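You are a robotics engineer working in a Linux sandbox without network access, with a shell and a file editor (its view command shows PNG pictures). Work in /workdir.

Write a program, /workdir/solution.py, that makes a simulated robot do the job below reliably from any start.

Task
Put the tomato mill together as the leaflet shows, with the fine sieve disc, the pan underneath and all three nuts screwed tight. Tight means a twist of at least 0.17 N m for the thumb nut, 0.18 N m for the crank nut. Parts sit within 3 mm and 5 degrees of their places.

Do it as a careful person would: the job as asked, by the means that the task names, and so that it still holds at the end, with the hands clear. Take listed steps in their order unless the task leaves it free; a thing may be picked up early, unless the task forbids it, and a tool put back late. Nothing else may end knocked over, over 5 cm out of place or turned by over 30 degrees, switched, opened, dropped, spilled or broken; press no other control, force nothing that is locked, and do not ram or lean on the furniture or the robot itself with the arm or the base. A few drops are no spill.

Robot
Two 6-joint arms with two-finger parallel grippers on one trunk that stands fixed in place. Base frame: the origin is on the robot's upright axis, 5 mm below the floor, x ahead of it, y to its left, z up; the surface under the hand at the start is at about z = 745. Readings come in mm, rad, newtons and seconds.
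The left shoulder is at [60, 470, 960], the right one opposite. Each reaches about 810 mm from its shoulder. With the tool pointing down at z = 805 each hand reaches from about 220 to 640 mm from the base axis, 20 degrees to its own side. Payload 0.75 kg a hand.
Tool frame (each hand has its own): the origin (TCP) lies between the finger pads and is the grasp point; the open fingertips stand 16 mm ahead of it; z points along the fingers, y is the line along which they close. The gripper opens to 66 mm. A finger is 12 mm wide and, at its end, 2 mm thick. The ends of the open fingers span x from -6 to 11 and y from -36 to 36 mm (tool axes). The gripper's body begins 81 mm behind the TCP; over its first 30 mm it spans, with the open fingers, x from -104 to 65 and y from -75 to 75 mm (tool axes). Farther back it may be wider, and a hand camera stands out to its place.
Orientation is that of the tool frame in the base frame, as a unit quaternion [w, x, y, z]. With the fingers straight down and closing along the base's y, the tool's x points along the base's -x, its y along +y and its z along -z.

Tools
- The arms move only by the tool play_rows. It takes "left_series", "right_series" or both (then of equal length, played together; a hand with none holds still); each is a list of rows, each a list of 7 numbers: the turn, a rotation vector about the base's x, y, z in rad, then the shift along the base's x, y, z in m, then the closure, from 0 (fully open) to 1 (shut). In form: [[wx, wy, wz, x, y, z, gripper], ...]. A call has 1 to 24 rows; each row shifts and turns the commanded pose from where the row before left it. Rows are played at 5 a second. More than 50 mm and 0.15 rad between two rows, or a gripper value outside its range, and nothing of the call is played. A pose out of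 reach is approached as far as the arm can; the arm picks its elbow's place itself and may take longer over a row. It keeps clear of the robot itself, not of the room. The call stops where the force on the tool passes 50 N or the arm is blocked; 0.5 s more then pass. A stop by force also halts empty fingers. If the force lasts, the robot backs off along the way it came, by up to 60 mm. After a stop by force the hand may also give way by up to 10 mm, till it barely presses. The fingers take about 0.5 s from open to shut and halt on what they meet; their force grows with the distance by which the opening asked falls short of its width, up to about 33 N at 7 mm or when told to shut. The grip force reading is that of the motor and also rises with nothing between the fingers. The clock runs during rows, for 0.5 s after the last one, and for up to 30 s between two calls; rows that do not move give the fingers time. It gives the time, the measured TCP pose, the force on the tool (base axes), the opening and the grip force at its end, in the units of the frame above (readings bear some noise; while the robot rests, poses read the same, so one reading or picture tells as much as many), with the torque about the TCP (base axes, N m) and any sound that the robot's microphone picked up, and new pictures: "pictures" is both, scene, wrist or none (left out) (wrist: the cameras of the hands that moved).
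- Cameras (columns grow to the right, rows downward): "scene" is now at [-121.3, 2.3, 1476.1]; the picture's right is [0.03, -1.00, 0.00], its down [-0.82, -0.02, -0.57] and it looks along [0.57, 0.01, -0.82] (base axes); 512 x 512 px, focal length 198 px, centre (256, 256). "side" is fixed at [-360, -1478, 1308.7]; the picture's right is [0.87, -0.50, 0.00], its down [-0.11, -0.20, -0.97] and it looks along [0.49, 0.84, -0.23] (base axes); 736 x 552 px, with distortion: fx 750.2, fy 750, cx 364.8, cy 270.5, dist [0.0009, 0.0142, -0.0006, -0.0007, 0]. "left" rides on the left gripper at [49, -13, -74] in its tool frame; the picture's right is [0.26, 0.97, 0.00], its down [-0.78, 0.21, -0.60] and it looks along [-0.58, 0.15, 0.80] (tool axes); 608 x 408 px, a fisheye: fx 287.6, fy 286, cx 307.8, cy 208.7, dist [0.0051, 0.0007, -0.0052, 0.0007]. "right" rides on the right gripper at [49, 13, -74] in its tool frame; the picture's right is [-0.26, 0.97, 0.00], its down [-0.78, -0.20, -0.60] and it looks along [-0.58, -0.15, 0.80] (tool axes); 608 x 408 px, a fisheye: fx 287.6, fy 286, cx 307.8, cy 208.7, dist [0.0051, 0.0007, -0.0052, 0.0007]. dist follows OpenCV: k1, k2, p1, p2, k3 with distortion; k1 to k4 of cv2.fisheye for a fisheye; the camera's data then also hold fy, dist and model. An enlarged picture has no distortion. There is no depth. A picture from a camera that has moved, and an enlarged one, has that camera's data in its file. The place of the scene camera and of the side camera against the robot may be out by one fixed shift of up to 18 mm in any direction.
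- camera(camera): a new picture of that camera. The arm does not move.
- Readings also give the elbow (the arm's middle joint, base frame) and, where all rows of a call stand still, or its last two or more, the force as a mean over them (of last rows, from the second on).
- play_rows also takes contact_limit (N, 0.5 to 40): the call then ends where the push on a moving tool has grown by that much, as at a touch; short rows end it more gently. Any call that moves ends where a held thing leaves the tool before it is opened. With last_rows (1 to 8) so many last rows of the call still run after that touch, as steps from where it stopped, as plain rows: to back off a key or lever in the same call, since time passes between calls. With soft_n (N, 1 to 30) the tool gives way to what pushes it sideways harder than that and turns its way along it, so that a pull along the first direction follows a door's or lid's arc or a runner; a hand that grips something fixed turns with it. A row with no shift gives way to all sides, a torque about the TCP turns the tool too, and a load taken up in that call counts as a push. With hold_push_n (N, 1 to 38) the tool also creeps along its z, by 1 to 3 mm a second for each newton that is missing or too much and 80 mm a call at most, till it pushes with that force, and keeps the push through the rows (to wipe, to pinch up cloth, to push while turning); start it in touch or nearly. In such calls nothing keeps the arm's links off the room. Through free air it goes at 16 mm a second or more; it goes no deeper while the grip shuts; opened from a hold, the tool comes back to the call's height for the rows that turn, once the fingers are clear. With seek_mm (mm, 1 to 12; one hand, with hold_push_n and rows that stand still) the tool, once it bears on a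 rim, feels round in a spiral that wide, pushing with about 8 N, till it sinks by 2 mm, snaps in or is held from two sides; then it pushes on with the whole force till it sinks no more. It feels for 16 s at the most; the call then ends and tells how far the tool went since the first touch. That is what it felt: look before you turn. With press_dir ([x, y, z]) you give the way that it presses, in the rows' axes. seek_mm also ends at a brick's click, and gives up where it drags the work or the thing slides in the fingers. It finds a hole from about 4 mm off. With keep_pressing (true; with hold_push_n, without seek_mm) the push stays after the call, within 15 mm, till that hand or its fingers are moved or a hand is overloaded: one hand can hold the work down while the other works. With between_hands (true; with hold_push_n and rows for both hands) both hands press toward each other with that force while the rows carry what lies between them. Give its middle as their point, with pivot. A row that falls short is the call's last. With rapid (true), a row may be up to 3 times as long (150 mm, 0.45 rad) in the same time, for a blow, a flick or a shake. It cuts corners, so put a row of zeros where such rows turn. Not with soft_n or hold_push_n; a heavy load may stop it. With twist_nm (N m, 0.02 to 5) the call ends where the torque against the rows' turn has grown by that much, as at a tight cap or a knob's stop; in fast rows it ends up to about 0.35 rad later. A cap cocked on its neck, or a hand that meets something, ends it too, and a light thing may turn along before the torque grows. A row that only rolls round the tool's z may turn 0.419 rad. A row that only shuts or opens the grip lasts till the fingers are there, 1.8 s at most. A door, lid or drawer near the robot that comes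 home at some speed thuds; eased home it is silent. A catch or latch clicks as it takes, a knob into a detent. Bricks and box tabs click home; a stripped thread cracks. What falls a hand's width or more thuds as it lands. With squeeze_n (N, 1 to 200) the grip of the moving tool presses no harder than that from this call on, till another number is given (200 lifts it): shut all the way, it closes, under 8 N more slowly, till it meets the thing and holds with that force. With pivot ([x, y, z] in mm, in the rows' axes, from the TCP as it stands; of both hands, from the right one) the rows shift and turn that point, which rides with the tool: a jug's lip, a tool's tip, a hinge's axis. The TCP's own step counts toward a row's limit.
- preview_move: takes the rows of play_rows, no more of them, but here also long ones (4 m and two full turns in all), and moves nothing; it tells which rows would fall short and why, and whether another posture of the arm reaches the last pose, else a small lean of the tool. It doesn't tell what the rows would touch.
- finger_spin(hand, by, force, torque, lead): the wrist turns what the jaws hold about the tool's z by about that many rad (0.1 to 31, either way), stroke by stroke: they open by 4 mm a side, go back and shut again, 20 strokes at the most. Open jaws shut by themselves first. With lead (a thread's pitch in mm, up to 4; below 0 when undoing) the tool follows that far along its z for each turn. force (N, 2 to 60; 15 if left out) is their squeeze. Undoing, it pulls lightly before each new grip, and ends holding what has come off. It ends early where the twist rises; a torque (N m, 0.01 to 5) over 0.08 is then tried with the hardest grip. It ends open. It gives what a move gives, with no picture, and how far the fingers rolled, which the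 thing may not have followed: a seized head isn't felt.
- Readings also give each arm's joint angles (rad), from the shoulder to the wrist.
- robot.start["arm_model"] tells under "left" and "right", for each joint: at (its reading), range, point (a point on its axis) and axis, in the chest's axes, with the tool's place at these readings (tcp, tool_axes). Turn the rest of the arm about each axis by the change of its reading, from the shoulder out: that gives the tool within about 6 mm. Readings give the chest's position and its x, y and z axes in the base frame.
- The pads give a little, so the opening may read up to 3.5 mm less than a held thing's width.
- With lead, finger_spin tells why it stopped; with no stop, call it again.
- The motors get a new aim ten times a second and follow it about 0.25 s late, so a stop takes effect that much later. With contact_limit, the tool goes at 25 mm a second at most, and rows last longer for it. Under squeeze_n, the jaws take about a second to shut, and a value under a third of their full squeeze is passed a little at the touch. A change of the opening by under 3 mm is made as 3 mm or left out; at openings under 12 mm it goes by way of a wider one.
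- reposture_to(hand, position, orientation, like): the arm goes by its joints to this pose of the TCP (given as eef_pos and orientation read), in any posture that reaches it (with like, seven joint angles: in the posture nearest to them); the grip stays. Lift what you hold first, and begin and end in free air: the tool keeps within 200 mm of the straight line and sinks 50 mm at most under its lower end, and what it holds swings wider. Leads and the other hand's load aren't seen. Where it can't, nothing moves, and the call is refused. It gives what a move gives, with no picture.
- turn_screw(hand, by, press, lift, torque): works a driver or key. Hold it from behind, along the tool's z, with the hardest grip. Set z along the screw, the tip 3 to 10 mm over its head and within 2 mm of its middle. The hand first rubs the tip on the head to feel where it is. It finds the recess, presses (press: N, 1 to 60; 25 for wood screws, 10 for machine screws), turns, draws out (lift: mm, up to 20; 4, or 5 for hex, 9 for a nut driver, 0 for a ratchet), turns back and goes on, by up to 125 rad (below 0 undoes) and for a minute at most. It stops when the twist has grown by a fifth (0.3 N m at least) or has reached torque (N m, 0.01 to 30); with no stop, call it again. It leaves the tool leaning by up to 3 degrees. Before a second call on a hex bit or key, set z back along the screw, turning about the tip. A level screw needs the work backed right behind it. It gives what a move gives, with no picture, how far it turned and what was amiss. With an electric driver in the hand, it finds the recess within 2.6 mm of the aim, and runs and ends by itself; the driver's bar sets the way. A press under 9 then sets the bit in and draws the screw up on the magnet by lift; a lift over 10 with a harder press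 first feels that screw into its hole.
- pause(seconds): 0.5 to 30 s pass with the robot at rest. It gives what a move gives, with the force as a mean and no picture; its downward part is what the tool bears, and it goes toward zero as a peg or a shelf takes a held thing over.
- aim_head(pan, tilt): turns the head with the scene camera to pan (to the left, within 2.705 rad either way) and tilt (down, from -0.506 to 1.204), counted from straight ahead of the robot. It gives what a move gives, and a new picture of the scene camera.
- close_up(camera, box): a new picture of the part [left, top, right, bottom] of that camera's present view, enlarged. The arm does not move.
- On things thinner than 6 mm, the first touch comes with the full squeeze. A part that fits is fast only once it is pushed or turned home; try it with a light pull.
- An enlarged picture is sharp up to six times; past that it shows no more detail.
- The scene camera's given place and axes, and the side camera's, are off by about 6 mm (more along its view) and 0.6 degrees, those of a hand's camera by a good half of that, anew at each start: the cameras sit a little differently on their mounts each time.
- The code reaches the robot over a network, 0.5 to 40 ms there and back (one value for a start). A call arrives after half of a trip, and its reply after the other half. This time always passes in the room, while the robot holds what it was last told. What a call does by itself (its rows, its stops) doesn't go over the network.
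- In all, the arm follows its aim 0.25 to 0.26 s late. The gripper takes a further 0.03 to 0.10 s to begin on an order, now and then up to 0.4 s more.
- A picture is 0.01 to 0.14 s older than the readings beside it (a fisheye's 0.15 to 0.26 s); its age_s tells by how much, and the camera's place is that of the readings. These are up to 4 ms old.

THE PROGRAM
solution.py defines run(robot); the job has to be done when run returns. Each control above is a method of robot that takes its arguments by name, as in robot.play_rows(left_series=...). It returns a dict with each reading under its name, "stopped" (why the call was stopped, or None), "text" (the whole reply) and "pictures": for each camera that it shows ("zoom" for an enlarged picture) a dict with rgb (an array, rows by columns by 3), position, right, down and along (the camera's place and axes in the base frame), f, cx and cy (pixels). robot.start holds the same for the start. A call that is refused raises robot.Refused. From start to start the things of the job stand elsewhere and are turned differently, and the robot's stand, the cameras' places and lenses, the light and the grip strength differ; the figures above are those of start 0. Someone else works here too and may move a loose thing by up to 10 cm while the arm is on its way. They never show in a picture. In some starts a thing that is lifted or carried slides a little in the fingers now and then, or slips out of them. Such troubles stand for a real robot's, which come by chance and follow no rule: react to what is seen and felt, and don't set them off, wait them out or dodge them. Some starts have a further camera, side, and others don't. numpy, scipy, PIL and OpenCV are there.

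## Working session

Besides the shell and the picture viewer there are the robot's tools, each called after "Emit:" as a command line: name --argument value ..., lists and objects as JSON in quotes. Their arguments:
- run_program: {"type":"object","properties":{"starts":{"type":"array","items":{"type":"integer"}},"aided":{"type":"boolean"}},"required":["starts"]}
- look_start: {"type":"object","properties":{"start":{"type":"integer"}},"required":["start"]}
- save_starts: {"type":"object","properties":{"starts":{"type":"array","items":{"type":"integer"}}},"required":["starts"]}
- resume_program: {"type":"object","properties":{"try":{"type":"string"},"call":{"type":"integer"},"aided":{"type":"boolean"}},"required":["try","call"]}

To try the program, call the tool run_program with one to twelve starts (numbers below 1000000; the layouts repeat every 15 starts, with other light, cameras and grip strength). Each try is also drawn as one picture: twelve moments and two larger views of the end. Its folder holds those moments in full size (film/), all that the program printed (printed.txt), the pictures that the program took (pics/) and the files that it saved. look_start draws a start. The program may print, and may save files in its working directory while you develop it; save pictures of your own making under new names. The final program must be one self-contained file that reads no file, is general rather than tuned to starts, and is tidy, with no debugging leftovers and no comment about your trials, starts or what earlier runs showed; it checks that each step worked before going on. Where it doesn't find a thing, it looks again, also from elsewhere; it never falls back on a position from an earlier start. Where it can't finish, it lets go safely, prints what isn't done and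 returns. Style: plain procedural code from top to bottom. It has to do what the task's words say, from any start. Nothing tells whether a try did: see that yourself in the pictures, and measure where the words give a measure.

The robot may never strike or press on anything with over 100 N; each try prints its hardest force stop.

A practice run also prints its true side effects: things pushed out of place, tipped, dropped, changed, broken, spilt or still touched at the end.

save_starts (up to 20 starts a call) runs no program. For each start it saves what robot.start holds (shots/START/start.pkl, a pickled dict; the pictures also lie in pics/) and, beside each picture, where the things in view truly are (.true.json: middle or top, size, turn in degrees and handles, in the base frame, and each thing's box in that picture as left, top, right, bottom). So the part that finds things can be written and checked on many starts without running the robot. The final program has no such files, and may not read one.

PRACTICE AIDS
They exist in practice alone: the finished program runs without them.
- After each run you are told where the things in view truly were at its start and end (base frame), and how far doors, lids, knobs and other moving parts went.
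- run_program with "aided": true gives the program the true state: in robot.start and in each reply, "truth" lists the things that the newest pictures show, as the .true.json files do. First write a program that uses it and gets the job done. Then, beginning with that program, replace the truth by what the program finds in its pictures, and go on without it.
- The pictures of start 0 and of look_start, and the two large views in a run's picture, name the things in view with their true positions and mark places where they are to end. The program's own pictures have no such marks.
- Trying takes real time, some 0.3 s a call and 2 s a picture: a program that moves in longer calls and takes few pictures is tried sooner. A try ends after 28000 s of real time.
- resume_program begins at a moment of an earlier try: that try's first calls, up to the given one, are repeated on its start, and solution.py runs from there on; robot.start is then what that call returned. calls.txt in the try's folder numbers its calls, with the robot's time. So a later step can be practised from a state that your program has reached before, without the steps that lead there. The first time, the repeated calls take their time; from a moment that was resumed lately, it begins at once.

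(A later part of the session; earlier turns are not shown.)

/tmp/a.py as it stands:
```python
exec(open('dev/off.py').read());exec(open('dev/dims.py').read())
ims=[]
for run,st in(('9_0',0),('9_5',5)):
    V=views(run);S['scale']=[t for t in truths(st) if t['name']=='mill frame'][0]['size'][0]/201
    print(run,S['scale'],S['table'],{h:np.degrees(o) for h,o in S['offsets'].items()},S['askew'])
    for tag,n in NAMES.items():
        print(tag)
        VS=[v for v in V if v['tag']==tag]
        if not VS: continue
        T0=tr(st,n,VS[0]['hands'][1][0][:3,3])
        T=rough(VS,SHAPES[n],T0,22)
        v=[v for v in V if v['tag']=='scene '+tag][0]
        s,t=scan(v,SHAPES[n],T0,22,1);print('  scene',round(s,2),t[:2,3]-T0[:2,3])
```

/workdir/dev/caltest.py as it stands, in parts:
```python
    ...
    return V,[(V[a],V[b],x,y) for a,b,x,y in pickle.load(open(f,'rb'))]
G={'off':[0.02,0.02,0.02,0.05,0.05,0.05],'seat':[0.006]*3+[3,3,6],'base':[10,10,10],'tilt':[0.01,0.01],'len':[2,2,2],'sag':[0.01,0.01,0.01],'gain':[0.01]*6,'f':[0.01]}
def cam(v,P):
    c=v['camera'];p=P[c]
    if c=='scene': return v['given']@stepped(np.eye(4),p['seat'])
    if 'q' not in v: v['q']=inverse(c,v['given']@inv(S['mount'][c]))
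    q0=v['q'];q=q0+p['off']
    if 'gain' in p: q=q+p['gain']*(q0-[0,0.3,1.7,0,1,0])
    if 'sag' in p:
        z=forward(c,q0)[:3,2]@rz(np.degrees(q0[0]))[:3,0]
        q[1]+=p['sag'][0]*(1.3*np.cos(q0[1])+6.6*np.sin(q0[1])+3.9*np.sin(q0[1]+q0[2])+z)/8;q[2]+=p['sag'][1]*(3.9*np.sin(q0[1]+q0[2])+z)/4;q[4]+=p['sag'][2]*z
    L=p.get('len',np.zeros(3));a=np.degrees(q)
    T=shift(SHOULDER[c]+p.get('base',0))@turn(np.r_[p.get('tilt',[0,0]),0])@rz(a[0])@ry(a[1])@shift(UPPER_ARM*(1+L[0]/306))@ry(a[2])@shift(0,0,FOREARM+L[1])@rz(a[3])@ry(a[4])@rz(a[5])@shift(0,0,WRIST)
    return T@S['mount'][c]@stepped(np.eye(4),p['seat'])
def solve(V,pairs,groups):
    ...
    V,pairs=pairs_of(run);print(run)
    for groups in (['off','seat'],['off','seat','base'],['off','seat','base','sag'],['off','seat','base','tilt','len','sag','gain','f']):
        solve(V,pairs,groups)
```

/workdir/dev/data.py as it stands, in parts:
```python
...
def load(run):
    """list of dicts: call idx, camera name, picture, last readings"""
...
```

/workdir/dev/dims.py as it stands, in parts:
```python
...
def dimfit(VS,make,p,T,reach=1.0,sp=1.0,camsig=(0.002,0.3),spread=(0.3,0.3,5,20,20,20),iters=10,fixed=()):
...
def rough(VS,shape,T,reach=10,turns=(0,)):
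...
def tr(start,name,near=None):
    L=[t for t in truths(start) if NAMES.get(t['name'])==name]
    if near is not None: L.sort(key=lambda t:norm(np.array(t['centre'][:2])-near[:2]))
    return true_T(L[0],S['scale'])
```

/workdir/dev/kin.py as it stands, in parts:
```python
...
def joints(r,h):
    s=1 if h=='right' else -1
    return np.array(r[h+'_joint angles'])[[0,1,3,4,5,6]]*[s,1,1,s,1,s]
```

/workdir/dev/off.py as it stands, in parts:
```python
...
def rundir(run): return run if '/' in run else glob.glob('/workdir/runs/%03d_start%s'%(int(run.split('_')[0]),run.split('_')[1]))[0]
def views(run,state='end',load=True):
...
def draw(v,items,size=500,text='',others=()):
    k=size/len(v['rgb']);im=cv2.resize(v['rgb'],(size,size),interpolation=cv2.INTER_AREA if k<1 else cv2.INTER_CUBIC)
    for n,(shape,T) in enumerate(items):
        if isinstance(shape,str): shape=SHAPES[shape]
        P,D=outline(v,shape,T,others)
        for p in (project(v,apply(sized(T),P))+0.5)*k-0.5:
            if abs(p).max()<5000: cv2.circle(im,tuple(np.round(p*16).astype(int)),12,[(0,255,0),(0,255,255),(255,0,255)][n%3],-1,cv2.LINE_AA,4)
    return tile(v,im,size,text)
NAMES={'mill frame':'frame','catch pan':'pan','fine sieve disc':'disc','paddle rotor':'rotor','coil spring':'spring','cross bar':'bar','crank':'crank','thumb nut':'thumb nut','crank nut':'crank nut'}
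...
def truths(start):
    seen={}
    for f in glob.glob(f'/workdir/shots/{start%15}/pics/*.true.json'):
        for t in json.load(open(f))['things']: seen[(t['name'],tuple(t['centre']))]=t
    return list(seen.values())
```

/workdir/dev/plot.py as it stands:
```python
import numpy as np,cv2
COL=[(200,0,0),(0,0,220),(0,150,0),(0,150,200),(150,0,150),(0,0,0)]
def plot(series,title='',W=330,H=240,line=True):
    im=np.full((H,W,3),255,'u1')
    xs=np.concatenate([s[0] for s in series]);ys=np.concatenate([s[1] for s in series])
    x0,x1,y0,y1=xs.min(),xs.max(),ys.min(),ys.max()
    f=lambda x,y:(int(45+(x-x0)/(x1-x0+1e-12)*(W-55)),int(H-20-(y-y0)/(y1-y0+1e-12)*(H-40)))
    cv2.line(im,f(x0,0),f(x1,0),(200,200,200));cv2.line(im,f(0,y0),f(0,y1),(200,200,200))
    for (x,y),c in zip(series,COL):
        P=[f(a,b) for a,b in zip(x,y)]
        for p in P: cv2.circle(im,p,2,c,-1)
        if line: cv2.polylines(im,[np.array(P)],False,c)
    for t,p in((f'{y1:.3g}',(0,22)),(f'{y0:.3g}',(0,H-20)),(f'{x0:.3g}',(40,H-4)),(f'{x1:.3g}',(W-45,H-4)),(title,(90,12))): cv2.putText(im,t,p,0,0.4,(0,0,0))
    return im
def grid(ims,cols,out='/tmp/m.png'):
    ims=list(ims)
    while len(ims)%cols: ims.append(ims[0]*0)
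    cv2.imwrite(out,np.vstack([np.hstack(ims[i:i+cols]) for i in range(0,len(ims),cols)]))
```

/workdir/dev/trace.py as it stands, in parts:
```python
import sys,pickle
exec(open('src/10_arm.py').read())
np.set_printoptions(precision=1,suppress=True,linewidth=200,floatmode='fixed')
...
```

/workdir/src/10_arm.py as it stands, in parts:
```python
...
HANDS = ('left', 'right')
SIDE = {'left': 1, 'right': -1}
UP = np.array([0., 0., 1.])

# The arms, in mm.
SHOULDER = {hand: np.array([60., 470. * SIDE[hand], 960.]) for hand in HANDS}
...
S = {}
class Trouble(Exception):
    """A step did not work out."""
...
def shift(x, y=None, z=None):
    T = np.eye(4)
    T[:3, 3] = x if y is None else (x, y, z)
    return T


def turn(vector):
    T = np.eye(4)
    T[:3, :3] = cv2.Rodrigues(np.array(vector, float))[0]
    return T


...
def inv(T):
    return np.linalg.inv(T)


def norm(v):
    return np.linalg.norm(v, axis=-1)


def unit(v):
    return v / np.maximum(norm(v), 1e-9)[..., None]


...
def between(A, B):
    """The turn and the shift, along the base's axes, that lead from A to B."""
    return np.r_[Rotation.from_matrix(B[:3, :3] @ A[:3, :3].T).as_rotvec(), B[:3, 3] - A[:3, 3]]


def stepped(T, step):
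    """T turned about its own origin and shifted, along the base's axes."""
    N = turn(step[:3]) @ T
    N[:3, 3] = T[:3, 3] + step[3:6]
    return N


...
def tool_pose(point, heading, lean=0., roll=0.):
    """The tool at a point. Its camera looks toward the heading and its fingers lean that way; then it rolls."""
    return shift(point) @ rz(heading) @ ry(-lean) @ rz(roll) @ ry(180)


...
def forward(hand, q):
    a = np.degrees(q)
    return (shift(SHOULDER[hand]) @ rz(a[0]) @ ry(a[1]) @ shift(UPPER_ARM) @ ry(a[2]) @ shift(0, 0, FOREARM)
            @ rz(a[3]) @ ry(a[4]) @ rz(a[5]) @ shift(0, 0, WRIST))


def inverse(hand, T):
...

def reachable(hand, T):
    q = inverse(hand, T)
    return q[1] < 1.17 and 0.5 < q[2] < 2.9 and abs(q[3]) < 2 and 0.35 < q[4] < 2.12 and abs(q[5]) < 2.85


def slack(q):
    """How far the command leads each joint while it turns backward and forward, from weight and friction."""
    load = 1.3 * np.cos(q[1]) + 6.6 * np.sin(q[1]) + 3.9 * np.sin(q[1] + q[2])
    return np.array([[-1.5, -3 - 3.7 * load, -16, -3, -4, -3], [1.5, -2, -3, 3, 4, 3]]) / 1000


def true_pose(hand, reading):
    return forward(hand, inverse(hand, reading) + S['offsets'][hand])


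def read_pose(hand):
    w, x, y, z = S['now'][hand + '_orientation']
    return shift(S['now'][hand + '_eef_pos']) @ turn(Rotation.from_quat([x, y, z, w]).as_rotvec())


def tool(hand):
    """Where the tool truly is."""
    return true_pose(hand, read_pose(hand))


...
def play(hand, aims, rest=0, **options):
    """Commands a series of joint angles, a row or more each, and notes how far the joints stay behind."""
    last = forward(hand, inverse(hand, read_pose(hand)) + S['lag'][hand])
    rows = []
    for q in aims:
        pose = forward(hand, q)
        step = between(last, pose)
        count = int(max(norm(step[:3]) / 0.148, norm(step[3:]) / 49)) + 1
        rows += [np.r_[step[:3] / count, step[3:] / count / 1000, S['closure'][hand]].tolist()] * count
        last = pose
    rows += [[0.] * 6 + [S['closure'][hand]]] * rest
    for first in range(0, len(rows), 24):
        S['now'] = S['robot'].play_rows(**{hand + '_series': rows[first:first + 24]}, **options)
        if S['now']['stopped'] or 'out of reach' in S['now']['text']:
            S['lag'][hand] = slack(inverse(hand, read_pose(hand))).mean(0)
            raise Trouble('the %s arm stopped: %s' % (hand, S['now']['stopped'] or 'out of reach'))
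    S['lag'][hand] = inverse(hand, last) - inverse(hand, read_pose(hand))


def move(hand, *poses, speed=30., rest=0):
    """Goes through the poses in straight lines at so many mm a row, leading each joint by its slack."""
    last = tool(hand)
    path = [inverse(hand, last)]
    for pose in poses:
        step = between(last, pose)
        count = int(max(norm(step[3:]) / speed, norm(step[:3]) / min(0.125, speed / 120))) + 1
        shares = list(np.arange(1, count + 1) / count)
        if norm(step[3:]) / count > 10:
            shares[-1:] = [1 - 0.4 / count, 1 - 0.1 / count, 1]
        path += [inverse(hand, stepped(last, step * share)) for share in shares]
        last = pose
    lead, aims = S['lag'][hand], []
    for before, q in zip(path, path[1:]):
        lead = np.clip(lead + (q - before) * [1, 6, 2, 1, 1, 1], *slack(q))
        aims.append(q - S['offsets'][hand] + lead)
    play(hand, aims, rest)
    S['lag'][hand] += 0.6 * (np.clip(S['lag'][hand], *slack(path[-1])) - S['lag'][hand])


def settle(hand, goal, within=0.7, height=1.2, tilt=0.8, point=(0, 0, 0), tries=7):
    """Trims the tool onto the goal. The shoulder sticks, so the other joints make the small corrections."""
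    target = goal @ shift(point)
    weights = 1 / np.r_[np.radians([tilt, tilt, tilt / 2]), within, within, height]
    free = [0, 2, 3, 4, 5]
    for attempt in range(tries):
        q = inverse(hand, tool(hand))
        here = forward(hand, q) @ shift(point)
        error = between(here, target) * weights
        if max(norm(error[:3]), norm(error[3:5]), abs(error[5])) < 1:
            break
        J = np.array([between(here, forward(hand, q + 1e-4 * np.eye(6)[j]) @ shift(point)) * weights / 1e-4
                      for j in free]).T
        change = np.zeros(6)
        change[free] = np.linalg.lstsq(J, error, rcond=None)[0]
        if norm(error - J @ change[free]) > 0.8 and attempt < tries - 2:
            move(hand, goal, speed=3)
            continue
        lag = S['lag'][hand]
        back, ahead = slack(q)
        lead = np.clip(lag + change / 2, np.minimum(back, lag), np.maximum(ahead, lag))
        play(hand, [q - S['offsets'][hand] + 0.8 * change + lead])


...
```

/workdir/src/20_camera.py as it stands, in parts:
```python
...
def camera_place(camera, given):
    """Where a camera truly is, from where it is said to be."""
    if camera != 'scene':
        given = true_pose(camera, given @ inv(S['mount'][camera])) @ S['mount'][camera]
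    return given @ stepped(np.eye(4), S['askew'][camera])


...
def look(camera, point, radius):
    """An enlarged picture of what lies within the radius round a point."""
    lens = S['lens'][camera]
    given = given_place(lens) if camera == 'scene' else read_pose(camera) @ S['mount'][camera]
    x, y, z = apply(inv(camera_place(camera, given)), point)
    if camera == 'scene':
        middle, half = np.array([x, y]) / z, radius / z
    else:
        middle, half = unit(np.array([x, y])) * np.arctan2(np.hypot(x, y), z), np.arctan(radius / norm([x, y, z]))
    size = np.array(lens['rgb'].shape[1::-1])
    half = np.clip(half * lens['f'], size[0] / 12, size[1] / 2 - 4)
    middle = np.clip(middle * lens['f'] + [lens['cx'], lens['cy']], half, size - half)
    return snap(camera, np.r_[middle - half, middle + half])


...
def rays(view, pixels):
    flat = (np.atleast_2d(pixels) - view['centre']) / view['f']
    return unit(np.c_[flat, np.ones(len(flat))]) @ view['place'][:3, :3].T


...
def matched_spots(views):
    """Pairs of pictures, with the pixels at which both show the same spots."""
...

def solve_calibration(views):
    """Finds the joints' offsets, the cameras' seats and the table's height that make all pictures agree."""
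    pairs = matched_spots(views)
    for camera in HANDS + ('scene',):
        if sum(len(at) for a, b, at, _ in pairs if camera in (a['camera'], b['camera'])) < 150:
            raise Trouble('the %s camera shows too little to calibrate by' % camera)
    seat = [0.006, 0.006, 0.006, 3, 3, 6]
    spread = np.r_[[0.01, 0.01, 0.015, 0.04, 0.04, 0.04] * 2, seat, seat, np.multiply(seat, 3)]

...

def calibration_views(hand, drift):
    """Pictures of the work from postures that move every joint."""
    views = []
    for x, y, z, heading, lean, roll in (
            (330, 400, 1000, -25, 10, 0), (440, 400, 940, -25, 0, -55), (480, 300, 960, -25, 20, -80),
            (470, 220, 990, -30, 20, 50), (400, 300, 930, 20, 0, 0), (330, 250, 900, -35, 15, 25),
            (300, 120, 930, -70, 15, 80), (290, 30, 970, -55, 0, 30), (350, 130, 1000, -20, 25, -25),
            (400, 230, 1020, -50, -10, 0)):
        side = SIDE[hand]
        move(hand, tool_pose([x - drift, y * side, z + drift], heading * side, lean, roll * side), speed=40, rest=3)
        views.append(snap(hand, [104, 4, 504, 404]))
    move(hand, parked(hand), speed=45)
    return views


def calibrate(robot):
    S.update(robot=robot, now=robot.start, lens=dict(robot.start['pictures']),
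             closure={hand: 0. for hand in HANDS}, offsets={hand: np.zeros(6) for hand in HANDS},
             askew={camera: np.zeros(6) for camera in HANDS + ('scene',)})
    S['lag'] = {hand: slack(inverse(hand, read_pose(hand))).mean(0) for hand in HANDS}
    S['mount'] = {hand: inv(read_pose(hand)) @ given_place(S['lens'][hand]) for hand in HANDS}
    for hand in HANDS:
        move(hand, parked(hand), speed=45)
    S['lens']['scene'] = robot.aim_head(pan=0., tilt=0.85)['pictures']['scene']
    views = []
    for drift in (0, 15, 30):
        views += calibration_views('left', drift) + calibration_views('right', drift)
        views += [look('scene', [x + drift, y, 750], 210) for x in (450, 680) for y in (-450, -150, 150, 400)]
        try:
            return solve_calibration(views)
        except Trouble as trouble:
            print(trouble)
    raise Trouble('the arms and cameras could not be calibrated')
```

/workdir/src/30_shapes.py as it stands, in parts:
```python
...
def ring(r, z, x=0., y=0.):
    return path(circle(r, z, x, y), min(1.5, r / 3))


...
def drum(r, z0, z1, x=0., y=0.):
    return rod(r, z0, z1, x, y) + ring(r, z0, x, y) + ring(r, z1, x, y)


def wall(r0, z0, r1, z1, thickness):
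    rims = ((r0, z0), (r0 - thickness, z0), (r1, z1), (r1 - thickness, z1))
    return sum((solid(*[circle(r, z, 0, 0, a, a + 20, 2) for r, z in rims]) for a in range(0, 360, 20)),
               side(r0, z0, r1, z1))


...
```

```bash
cd /workdir && python3 - <<'E'
s=open('dev/caltest.py').read()
s=s.replace("'f':[0.01]}","'f':[0.01],'pos':[0.02,0.02,0.02,0.05,0.05],'k':[1.0],'tool':[0.03,0.03]}")
s=s.replace("    return T@S['mount'][c]","""    if 'pos' in p: T[:3,3]=forward(c,q0+np.r_[p['pos'],0])[:3,3]
    if 'k' in p: T[:3,3]+=p['k'][0]*(forward(c,np.r_[q[:3],q0[3:]])[:3,3]-T[:3,3])
    if 'tool' in p: T=T@turn(np.r_[p['tool'],0])
    return T@S['mount'][c]""")
s=s[:s.index("    for groups in (")]+"""    for groups in eval(os.environ['GR']):
        solve(V,pairs,['off','seat']+groups)
"""
open('dev/caltest.py','w').write(s)
E
export GR="[['base','tilt'],['pos'],['k'],['pos','sag']]"
(python3 dev/caltest.py 9_0 > /tmp/o0 2>&1 &  python3 dev/caltest.py 9_5 > /tmp/o5 2>&1; wait; cat /tmp/o0 /tmp/o5)
```

```text
9_0
['off', 'seat', 'base', 'tilt'] cost 3530 {'ll': (3695, 0.41), 'lr': (1718, 0.41), 'ls': (2176, 0.33), 'rr': (1105, 0.81), 'rs': (1288, 0.42)}
     left {'off': [0.38, 0.22, -0.59, -2.25, -1.98, 1.79], 'seat': [-0.001, 0.005, 0.005, -2.044, 0.996, -3.464], 'base': [-1.026, 0.802, -1.134], 'tilt': [-0.14, -0.09]}
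     right {'off': [-0.24, -0.07, 0.02, -0.75, -1.13, 0.41], 'seat': [0.001, 0.003, 0.002, -0.005, -3.646, 9.859], 'base': [-1.791, 1.13, 0.778], 'tilt': [0.07, -0.01]}
['off', 'seat', 'pos'] cost 3523 {'ll': (3695, 0.39), 'lr': (1718, 0.4), 'ls': (2176, 0.33), 'rr': (1105, 0.79), 'rs': (1288, 0.42)}
     left {'off': [0.39, -0.17, -0.17, -2.28, -2.1, 1.75], 'seat': [-0.002, 0.005, 0.005, -2.198, 0.334, -3.376], 'pos': [0.008, 0.001, -0.011, -0.038, -0.034]}
     right {'off': [-0.13, -0.08, -0.08, -0.71, -1.13, 0.42], 'seat': [-0.0, 0.003, 0.003, -0.23, -4.12, 9.984], 'pos': [-0.004, -0.006, 0.002, -0.012, -0.024]}
['off', 'seat', 'k'] cost 3547 {'ll': (3695, 0.41), 'lr': (1718, 0.43), 'ls': (2176, 0.34), 'rr': (1105, 0.8), 'rs': (1288, 0.42)}
     left {'off': [0.45, 0.07, -0.55, -2.24, -1.97, 1.8], 'seat': [-0.002, 0.005, 0.005, -2.084, 0.58, -3.286], 'k': [0.001]}
     right {'off': [-0.15, -0.37, 0.2, -0.71, -1.14, 0.39], 'seat': [-0.0, 0.003, 0.003, -0.136, -4.179, 10.024], 'k': [-0.208]}
['off', 'seat', 'pos', 'sag'] cost 3509 {'ll': (3695, 0.38), 'lr': (1718, 0.39), 'ls': (2176, 0.32), 'rr': (1105, 0.78), 'rs': (1288, 0.42)}
     left {'off': [0.4, -0.12, -0.12, -2.28, -2.17, 1.75], 'seat': [-0.001, 0.005, 0.005, -2.222, -0.074, -2.861], 'pos': [0.008, -0.002, -0.006, -0.037, -0.041], 'sag': [0.18, -0.2, 0.23]}
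     right {'off': [-0.11, -0.22, -0.22, -0.71, -1.07, 0.44], 'seat': [-0.0, 0.003, 0.003, -0.262, -4.143, 10.077], 'pos': [-0.004, -0.004, 0.002, -0.012, -0.024], 'sag': [-0.08, 0.32, -0.05]}
9_5
['off', 'seat', 'base', 'tilt'] cost 3240 {'ll': (3043, 0.4), 'lr': (1357, 0.4), 'ls': (1800, 0.36), 'rr': (899, 0.89), 'rs': (1120, 0.55)}
     left {'off': [-0.8, -0.06, 0.35, 3.99, 0.82, -1.03], 'seat': [0.001, -0.003, -0.003, 1.075, 1.295, -7.636], 'base': [4.178, -1.918, 2.122], 'tilt': [0.46, -0.12]}
     right {'off': [1.32, 0.06, 0.2, -2.82, -5.14, 1.76], 'seat': [-0.004, -0.001, 0.0, 0.087, -0.73, -7.711], 'base': [-8.248, 4.188, 0.46], 'tilt': [-0.48, -0.11]}
['off', 'seat', 'pos'] cost 3379 {'ll': (3043, 0.4), 'lr': (1357, 0.51), 'ls': (1800, 0.37), 'rr': (899, 0.98), 'rs': (1120, 0.57)}
     left {'off': [-0.29, 0.31, 0.31, 4.08, 0.7, -1.21], 'seat': [0.003, -0.002, -0.002, 0.885, 2.457, -7.324], 'pos': [-0.0, 0.007, 0.003, 0.059, 0.016]}
     right {'off': [2.36, 0.53, 0.53, -2.8, -5.45, 1.94], 'seat': [-0.002, -0.002, -0.002, 1.057, 1.114, -9.073], 'pos': [0.039, 0.018, -0.007, -0.05, -0.085]}
['off', 'seat', 'k'] cost 3449 {'ll': (3043, 0.45), 'lr': (1357, 0.55), 'ls': (1800, 0.4), 'rr': (899, 0.98), 'rs': (1120, 0.6)}
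     left {'off': [-0.2, 0.26, 0.31, 4.01, 0.74, -1.06], 'seat': [0.002, -0.002, -0.002, 0.891, 1.854, -7.649], 'k': [0.032]}
     right {'off': [2.26, 0.89, -0.18, -2.84, -5.14, 1.87], 'seat': [-0.002, -0.002, -0.001, 0.873, 1.288, -9.422], 'k': [0.001]}
['off', 'seat', 'pos', 'sag'] cost 3337 {'ll': (3043, 0.39), 'lr': (1357, 0.46), 'ls': (1800, 0.36), 'rr': (899, 0.93), 'rs': (1120, 0.59)}
     left {'off': [-0.27, 0.43, 0.43, 4.07, 0.71, -1.26], 'seat': [0.004, -0.002, -0.002, 0.89, 2.281, -7.157], 'pos': [0.002, 0.011, 0.001, 0.058, 0.015], 'sag': [-0.14, -0.12, 0.07]}
     right {'off': [2.39, 0.68, 0.68, -2.82, -5.44, 1.98], 'seat': [-0.0, -0.002, -0.001, 1.019, 0.161, -6.699], 'pos': [0.039, 0.012, -0.002, -0.051, -0.094], 'sag': [0.25, -0.57, 0.62]}
```

```bash
cd /workdir && python3 - <<'E'
s=open('src/10_arm.py').read()
a=s.index("def reachable(hand, T):");b=s.index("def slack(q):")
s=s[:a]+'''def true_pose(hand, q):
    """Where the tool truly is when the joints read q."""
    return S['base'][hand] @ forward(hand, q + S['offsets'][hand])


def joints_for(hand, T):
    """What the joints read when the tool truly is at T."""
    return inverse(hand, inv(S['base'][hand]) @ T) - S['offsets'][hand]


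def reachable(hand, T):
    q = joints_for(hand, T)
    return q[1] < 1.17 and 0.5 < q[2] < 2.9 and abs(q[3]) < 2 and 0.35 < q[4] < 2.12 and abs(q[5]) < 2.85


'''+s[b:]
s=s.replace('''def true_pose(hand, reading):
    return forward(hand, inverse(hand, reading) + S['offsets'][hand])


''','')
s=s.replace('''def tool(hand):
    """Where the tool truly is."""
    return true_pose(hand, read_pose(hand))
''','''def joints(hand):
    return inverse(hand, read_pose(hand))


def tool(hand):
    return true_pose(hand, joints(hand))
''')
s=s.replace("inverse(hand, read_pose(hand)) + S['lag']","joints(hand) + S['lag']").replace("slack(inverse(hand, read_pose(hand)))","slack(joints(hand))").replace("- inverse(hand, read_pose(hand))","- joints(hand)")
s=s.replace("path = [inverse(hand, last)]","path = [joints(hand)]").replace("[inverse(hand, stepped(last, step * share))","[joints_for(hand, stepped(last, step * share))").replace("q - S['offsets'][hand] + lead","q + lead")
s=s.replace("q = inverse(hand, tool(hand))\n        here = forward(hand, q)","q = joints(hand)\n        here = tool(hand)").replace("between(here, forward(hand, q + 1e-4","between(here, true_pose(hand, q + 1e-4").replace("q - S['offsets'][hand] + 0.8","q + 0.8")
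open('src/10_arm.py','w').write(s)

s=open('src/20_camera.py').read()
s=s.replace('''    if camera != 'scene':
        given = true_pose(camera, given @ inv(S['mount'][camera])) @ S['mount'][camera]
    return given @ stepped(np.eye(4), S['askew'][camera])''','''    if camera == 'scene':
        return S['base'][camera] @ given
    mount = S['mount'][camera]
    return true_pose(camera, inverse(camera, given @ inv(mount))) @ mount @ S['askew'][camera]''')
a=s.index("def solve_calibration");b=s.index("def calibration_views")
s=s[:a]+'''def table_plane(pairs):
    """The lowest level that many matched spots lie on, as its slopes and its height in the middle of the work."""
    spots = []
    for a, b, at_a, at_b in pairs:
        ray_a, ray_b = rays(a, at_a), rays(b, at_b)
        across = np.cross(ray_a, ray_b)
        reach = (np.cross(b['place'][:3, 3] - a['place'][:3, 3], ray_b) * across).sum(1) / (norm(across) ** 2 + 1e-12)
        spots += list((a['place'][:3, 3] + reach[:, None] * ray_a)[norm(across) > 0.25])
    spots = np.array(spots)
    spots = spots[(norm(spots[:, :2] - MIDDLE[:2]) < 600) & (abs(spots[:, 2] - MIDDLE[2]) < 40)]
    terms = np.c_[spots[:, :2] - MIDDLE[:2], np.ones(len(spots))]
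    _, cell, crowd = np.unique(spots[:, :2] // 30, axis=0, return_inverse=True, return_counts=True)
    weights = 1 / (crowd[cell.ravel()] + 2)
    slopes = np.linspace(-0.012, 0.012, 13)
    planes = np.array([(a, b, z) for a in slopes for b in slopes for z in np.arange(-30, 30) + MIDDLE[2]])
    scores = [weights @ (np.exp(-0.5 * above ** 2) - 3. * (abs(above + 10) < 3))
              for above in (spots[:, 2] - terms @ plane for plane in planes)]
    plane = planes[np.argmax(scores)]
    for _ in range(5):
        near = np.sqrt(weights) * np.exp(-0.15 * (spots[:, 2] - terms @ plane) ** 2)
        plane = np.linalg.lstsq(terms * near[:, None], spots[:, 2] * near, rcond=None)[0]
    return plane


def solve_calibration(views):
    """Finds how the arms stand, their joints' offsets and the cameras' seats that make all pictures agree."""
    pairs = matched_spots(views)
    for camera in CAMERAS:
        if sum(len(at) for a, b, at, _ in pairs if camera in (a['camera'], b['camera'])) < 150:
            raise Trouble('the %s camera shows too little to calibrate by' % camera)
    pivots = (MIDDLE, MIDDLE, S['lens']['scene']['position'])
    spread = np.r_[[0.015, 0.015, 0.02, 12, 12, 12] * 3, [1e-6, 0.01, 0.015, 0.05, 0.05, 0.05] * 2,
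                   [0.006, 0.006, 0.006, 3, 3, 6] * 2]

    def misses(x):
        values = (x * spread).reshape(7, 6)
        S['base'] = {camera: stepped(shift(pivot), step) @ inv(shift(pivot))
                     for camera, pivot, step in zip(CAMERAS, pivots, values)}
        S['offsets'] = dict(zip(HANDS, values[3:]))
        S['askew'] = {hand: stepped(np.eye(4), step) for hand, step in zip(HANDS, values[5:])}
        for view in views:
            view['place'] = camera_place(view['camera'], view['given'])
        out = [np.repeat(x / 3, 16)]
        for hand in HANDS:
            usual = tool_pose([400, 250 * SIDE[hand], 850], 0)
            out.append(np.repeat((true_pose(hand, inverse(hand, usual)) - usual)[:3, 3] / 8, 16))
        for a, b, at_a, at_b in pairs:
            base = unit(a['place'][:3, 3] - b['place'][:3, 3])
            ray_a, ray_b = rays(a, at_a), rays(b, at_b)
            across_a, across_b = np.cross(base, ray_a), np.cross(base, ray_b)
            out.append((across_a * ray_b).sum(1) / np.hypot(norm(across_a), norm(across_b)) / 0.001)
        return np.concatenate(out)

    x = least_squares(misses, np.zeros(len(spread)), loss='soft_l1', f_scale=3, max_nfev=8).x
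    x = least_squares(misses, x, loss='cauchy', max_nfev=12).x
    if np.median(abs(misses(x))) > 1.5:
        raise Trouble('the pictures do not agree on a calibration')
    rise_x, rise_y, S['table'] = table_plane(pairs)
    for camera in CAMERAS:
        S['base'][camera] = shift(MIDDLE) @ turn([-rise_y, rise_x, 0]) @ shift(-MIDDLE) @ S['base'][camera]
    print('calib', len(pairs), np.degrees([rise_x, rise_y]), S['table'], (x * spread).reshape(7, 6))  # DEV


'''+s[b:]
a=s.index("    S.update(robot=robot");b=s.index("    S['mount'] = ")
s=s[:a]+'''    S.update(robot=robot, now=robot.start, lens=dict(robot.start['pictures']), closure=dict.fromkeys(HANDS, 0.),
             base=dict.fromkeys(CAMERAS, np.eye(4)), offsets=dict.fromkeys(HANDS, np.zeros(6)),
             askew=dict.fromkeys(HANDS, np.eye(4)))
    S['lag'] = {hand: slack(joints(hand)).mean(0) for hand in HANDS}
'''+s[b:]
open('src/20_camera.py','w').write(s)
s=open('src/10_arm.py').read()
s=s.replace("SIDE = {'left'","CAMERAS = HANDS + ('scene',)\nSIDE = {'left'").replace("UP = np.array([0., 0., 1.])\n","UP = np.array([0., 0., 1.])\nMIDDLE = np.array([480., 0., 745.])\n")
open('src/10_arm.py','w').write(s)
E
cat > dev/recal.py <<'E'
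# redo the calibration of an older run offline and store it in its state files
exec(open('dev/off.py').read())
for run in sys.argv[1:]:
    d=rundir(run);S.clear();S.update(pickle.load(open(d+'/state_end.pkl','rb')))
    V=pickle.load(open(d+'/views.pkl','rb'))
    if 'base' not in S: S['base']=dict.fromkeys(CAMERAS,np.eye(4))
    Q=[[joints_for(h,T) for h,(T,g) in zip(HANDS,v['hands'])] for v in V]
    files=sorted(glob.glob(d+'/pics/*_zoom.png'),key=lambda f:int(f.split('/')[-1].split('_')[0]))
    solve_calibration([dict(v,rgb=cv2.imread(f)[...,::-1].copy()) for v,f in zip(V[:28],files)])
    for v,q in zip(V,Q): v['hands']=[(true_pose(h,a),g) for h,a,(T,g) in zip(HANDS,q,v['hands'])]
    pickle.dump(V,open(d+'/views.pkl','wb'));pickle.dump(dict(S),open(d+'/state_end.pkl','wb'))
E
(python3 dev/recal.py 9_0 > /tmp/o0 2>&1 &  time python3 dev/recal.py 9_5 > /tmp/o5 2>&1; wait; cat /tmp/o0 /tmp/o5)
sed -i "s/,{h:np.degrees(o) for h,o in S\['offsets'\].items()},S\['askew'\])/)/" /tmp/a.py; python3 /tmp/a.py | sed 's/np.float64//g; s/array//g; s/tilt 0.0 (0.0 0.0)//g' | grep -v scans
```

```text
calib 177 [ 0.05 -0.01] 745.1109669584661 [[-0.   -0.    0.01 -2.32  6.7  -0.69]
 [ 0.    0.   -0.   -4.56  3.25  0.04]
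 [ 0.    0.    0.    0.64  0.31 -3.55]
 [-0.    0.   -0.01 -0.04 -0.03  0.03]
 [ 0.   -0.    0.   -0.01 -0.02  0.01]
 [-0.    0.    0.   -2.05  0.99 -3.46]
 [ 0.    0.    0.    0.   -3.64  9.85]]
calib 181 [0.08 0.05] 737.9196046523265 [[  0.01  -0.    -0.02  -5.7  -15.95   0.04]
 [ -0.01  -0.     0.02 -22.4    2.05  -2.  ]
 [ -0.01   0.01   0.01   5.47  -7.81 -10.88]
 [  0.    -0.     0.01   0.07   0.01  -0.02]
 [ -0.     0.     0.    -0.05  -0.09   0.03]
 [  0.    -0.    -0.     1.07   1.29  -7.64]
 [ -0.    -0.     0.     0.1   -0.74  -7.7 ]]
9_0 1.0 745.1109669584661
mill frame
  rough [500.1 21.0 743.7 yaw 1.0 ] truth [499.0 21.0 745.0 yaw 1.0 ]
  scene 0.55 [1. 0.]
catch pan
  rough [593.8 368.2 757.4 yaw 1.0 ] truth [591.5 367.7 756.0 yaw 1.0 ]
  scene 0.71 [2. 0.]
fine sieve disc
  rough [477.1 216.2 753.9 yaw 1.0 ] truth [475.0 216.0 756.0 yaw 1.0 ]
  scene 0.82 [2. 1.]
paddle rotor
  rough [616.4 -200.1 757.0 yaw -9.0 ] truth [616.0 -200.0 759.0 yaw -9.0 ]
  scene 0.58 [-1.  1.]
coil spring
  rough [619.0 -335.2 753.5 yaw -9.0 ] truth [619.0 -335.0 755.0 yaw -9.0 ]
  scene 0.72 [0. 0.]
cross bar
  rough [509.5 -236.4 763.5 yaw -9.0 ] truth [510.0 -236.0 764.0 yaw -9.0 ]
  scene 0.85 [-1.  0.]
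crank
  rough [605.8 -294.7 755.5 yaw -9.0 ] truth [606.6 -294.5 755.0 yaw -9.0 ]
  scene 0.59 [0. 0.]
thumb nut
  rough [449.7 -221.8 753.9 yaw -9.0 ] truth [449.0 -222.0 755.0 yaw -9.0 ]
  scene 0.87 [0. 1.]
crank nut
  rough [438.2 -292.1 753.9 yaw -9.0 ] truth [438.0 -292.0 755.0 yaw -9.0 ]
  scene 0.87 [0. 0.]
9_5 1.044776119402985 737.9196046523265
mill frame
  rough [524.3 -72.6 736.1 yaw -8.0 ] truth [523.0 -68.0 737.0 yaw -8.0 ]
  scene 0.57 [ 2. -5.]
catch pan
  rough [643.3 270.3 748.4 yaw -9.0 ] truth [643.7 274.9 747.0 yaw -9.0 ]
  scene 0.7 [ 0. -5.]
fine sieve disc
  rough [496.2 138.7 747.5 yaw -9.0 ] truth [496.0 143.0 747.0 yaw -9.0 ]
  scene 0.85 [ 0. -5.]
paddle rotor
  rough [566.7 -281.8 750.3 yaw -11.0 ] truth [564.0 -278.0 752.0 yaw -11.0 ]
  scene 0.56 [ 1. -4.]
coil spring
  rough [565.9 -423.2 746.8 yaw -11.0 ] truth [563.0 -419.0 747.0 yaw -11.0 ]
  scene 0.79 [ 4. -6.]
cross bar
  rough [454.3 -317.5 756.7 yaw -11.0 ] truth [452.0 -312.0 757.0 yaw -11.0 ]
  scene 0.84 [ 2. -5.]
crank
  rough [553.0 -380.9 749.5 yaw -11.0 ] truth [550.7 -375.8 747.0 yaw -11.0 ]
  scene 0.67 [ 5. -7.]
thumb nut
  rough [391.5 -300.3 747.2 yaw -11.0 ] truth [390.0 -295.0 747.0 yaw -11.0 ]
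  scene 0.9 [ 2. -6.]
crank nut
  rough [377.7 -373.7 747.7 yaw -11.0 ] truth [376.0 -368.0 747.0 yaw -11.0 ]
  scene 0.88 [ 2. -6.]
real	0m46.390s
user	0m45.291s
sys	0m0.235s
```

```bash
cd /workdir && cat > /tmp/a.py <<'E'
exec(open('dev/off.py').read());exec(open('dev/dims.py').read())
ims=[]
for run,st in(('9_0',0),('9_5',5)):
    V=views(run);S['scale']=[t for t in truths(st) if t['name']=='mill frame'][0]['size'][0]/201
    def go(tag,make,p,**k):
        n=NAMES[tag];print(tag)
        VS=[v for v in V if v['tag']==tag]
        T=rough(VS,make(**p),tr(st,n))
        p,T,W,sh=dimfit(VS,make,p,T,**k)
        ims.extend(draw(v,[(sh,T)],480) for v in W[1:3])
    go('cross bar',lambda w,l,h,r0,r1,y:box(-w,w,-l,l,0,h)+ring(r0,h)+ring(r1,h,0,y)+ring(r1,h,0,-y),dict(w=12.3,l=100.4,h=7.6,r0=6.3,r1=3.6,y=86))
    go('fine sieve disc',lambda R,t,r,h,rh:drum(R,0,t)+drum(r,t,h)+ring(rh,h),dict(R=51,t=2,r=7.6,h=18.1,rh=4.3),fixed=['t'])
    go('coil spring',lambda r,h,ri:rod(r,1,h)+ring(r,h)+ring(ri,h)+ring(r,1),dict(r=8.8,h=31.6,ri=7))
    go('catch pan',lambda r0,r1,ro,ri,h,L,w,z0,z1:wall(r0,2,r1,h-3,2)+ring(ro,h-.5)+ring(ri,h)+ring(r0,1.5)+box(-L,-53,-w,w,z0,z1),dict(r0=49,r1=50.5,ro=52,ri=49,h=44.1,L=126,w=9.1,z0=31,z1=41),reach=2,sp=2)
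grid(ims,4)
E
python3 /tmp/a.py | sed 's/np.float64//g; s/array//g; s/tilt 0.0 (0.0 0.0)//g' | grep -v scans
```

```text
cross bar
  rough [509.5 -236.4 763.5 yaw -9.0 ] truth [510.0 -236.0 764.0 yaw -9.0 ]
w=12.23(0.1) l=100.59(0.4) h=7.03(0.2) r0=6.25(0.1) r1=3.53(0.1) y=87.29(0.3) [509.3 -236.2 764.1 yaw -9.0 tilt 0.2 (-0.2 0.1)] [0.97 0.93 0.97]
  cam effect [([ 0., -0.,  0.]), ([-0.1,  0.1, -0.2]), ([ 0.2, -0.1,  0.1])]
fine sieve disc
  rough [477.1 216.2 753.9 yaw 1.0 ] truth [475.0 216.0 756.0 yaw 1.0 ]
R=50.78(0.2) t=2.00(0.0) r=8.58(0.0) h=17.11(0.2) rh=4.97(0.1) [476.8 216.7 756.2 yaw 0.9 tilt 0.1 (0.1 -0.1)] [0.93 0.82 0.87]
  cam effect [([-0.1, -0. ,  0.2]), ([ 0.1,  0.2, -0.2]), ([-0. , -0.1, -0.2])]
coil spring
  rough [619.1 -335.3 752.8 yaw -9.0 ] truth [619.0 -335.0 755.0 yaw -9.0 ]
r=8.81(0.1) h=30.60(0.3) ri=7.01(0.1) [619.0 -335.4 754.3 yaw -9.0 tilt 0.0 (-0.0 -0.0)] [0.86 0.9  0.93]
  cam effect [([-0.1, -0.1, -0.1]), ([-0.,  0., -0.]), ([0.2, 0.1, 0.1])]
catch pan
  rough [593.7 368.1 757.5 yaw 1.0 ] truth [591.5 367.7 756.0 yaw 1.0 ]
r0=48.22(0.3) r1=51.68(0.2) ro=52.13(0.2) ri=52.17(0.2) h=42.44(0.6) L=127.37(0.3) w=7.87(0.1) z0=29.12(0.6) z1=38.58(0.6) [594.9 367.3 756.9 yaw 0.3 tilt 0.1 (-0.1 0.1)] [0.85 0.71 0.77]
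  cam effect [([-0. ,  0.1,  0.2]), ([ 0. ,  0.1, -0.3]), ([ 0. , -0.1, -0.1])]
cross bar
  rough [454.3 -317.5 756.7 yaw -11.0 ] truth [452.0 -312.0 757.0 yaw -11.0 ]
w=12.28(0.1) l=100.68(0.3) h=7.19(0.2) r0=6.31(0.1) r1=3.57(0.1) y=87.33(0.3) [453.6 -316.9 758.1 yaw -10.5 tilt 0.2 (-0.1 0.2)] [0.98 0.96 0.88]
  cam effect [([-0.1,  0.2,  0.1]), ([-0.1, -0. , -0.1]), ([ 0.2, -0.2, -0.1])]
fine sieve disc
  rough [496.2 138.7 747.5 yaw -9.0 ] truth [496.0 143.0 747.0 yaw -9.0 ]
R=50.71(0.2) t=2.00(0.0) r=8.53(0.0) h=16.96(0.2) rh=5.05(0.1) [495.9 138.7 748.3 yaw -8.7 tilt 0.1 (0.1 -0.1)] [0.9  0.85 0.86]
  cam effect [([-0.2,  0.1,  0.1]), ([0. , 0. , 0.1]), ([ 0. , -0.4, -0.3])]
coil spring
  rough [566.1 -423.2 746.7 yaw -11.0 ] truth [563.0 -419.0 747.0 yaw -11.0 ]
r=8.87(0.0) h=30.42(0.3) ri=7.06(0.1) [566.0 -423.3 748.4 yaw -11.0 tilt 0.2 (-0.1 0.2)] [0.89 0.86 0.93]
  cam effect [([0.2, 0.1, 0.1]), ([-0.1, -0.2,  0. ]), ([-0.1, -0. , -0.1])]
catch pan
  rough [643.0 270.5 748.8 yaw -9.0 ] truth [643.7 274.9 747.0 yaw -9.0 ]
r0=48.35(0.2) r1=52.07(0.2) ro=52.38(0.2) ri=50.85(0.2) h=42.98(0.6) L=127.64(0.3) w=7.82(0.1) z0=28.96(0.6) z1=39.10(0.6) [644.4 270.9 749.2 yaw -8.4 tilt 0.2 (-0.2 0.0)] [0.78 0.73 0.83]
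  cam effect [([-0.1,  0. ,  0.1]), ([ 0.2,  0.2, -0.1]), ([ 0. , -0.2, -0.1])]
```

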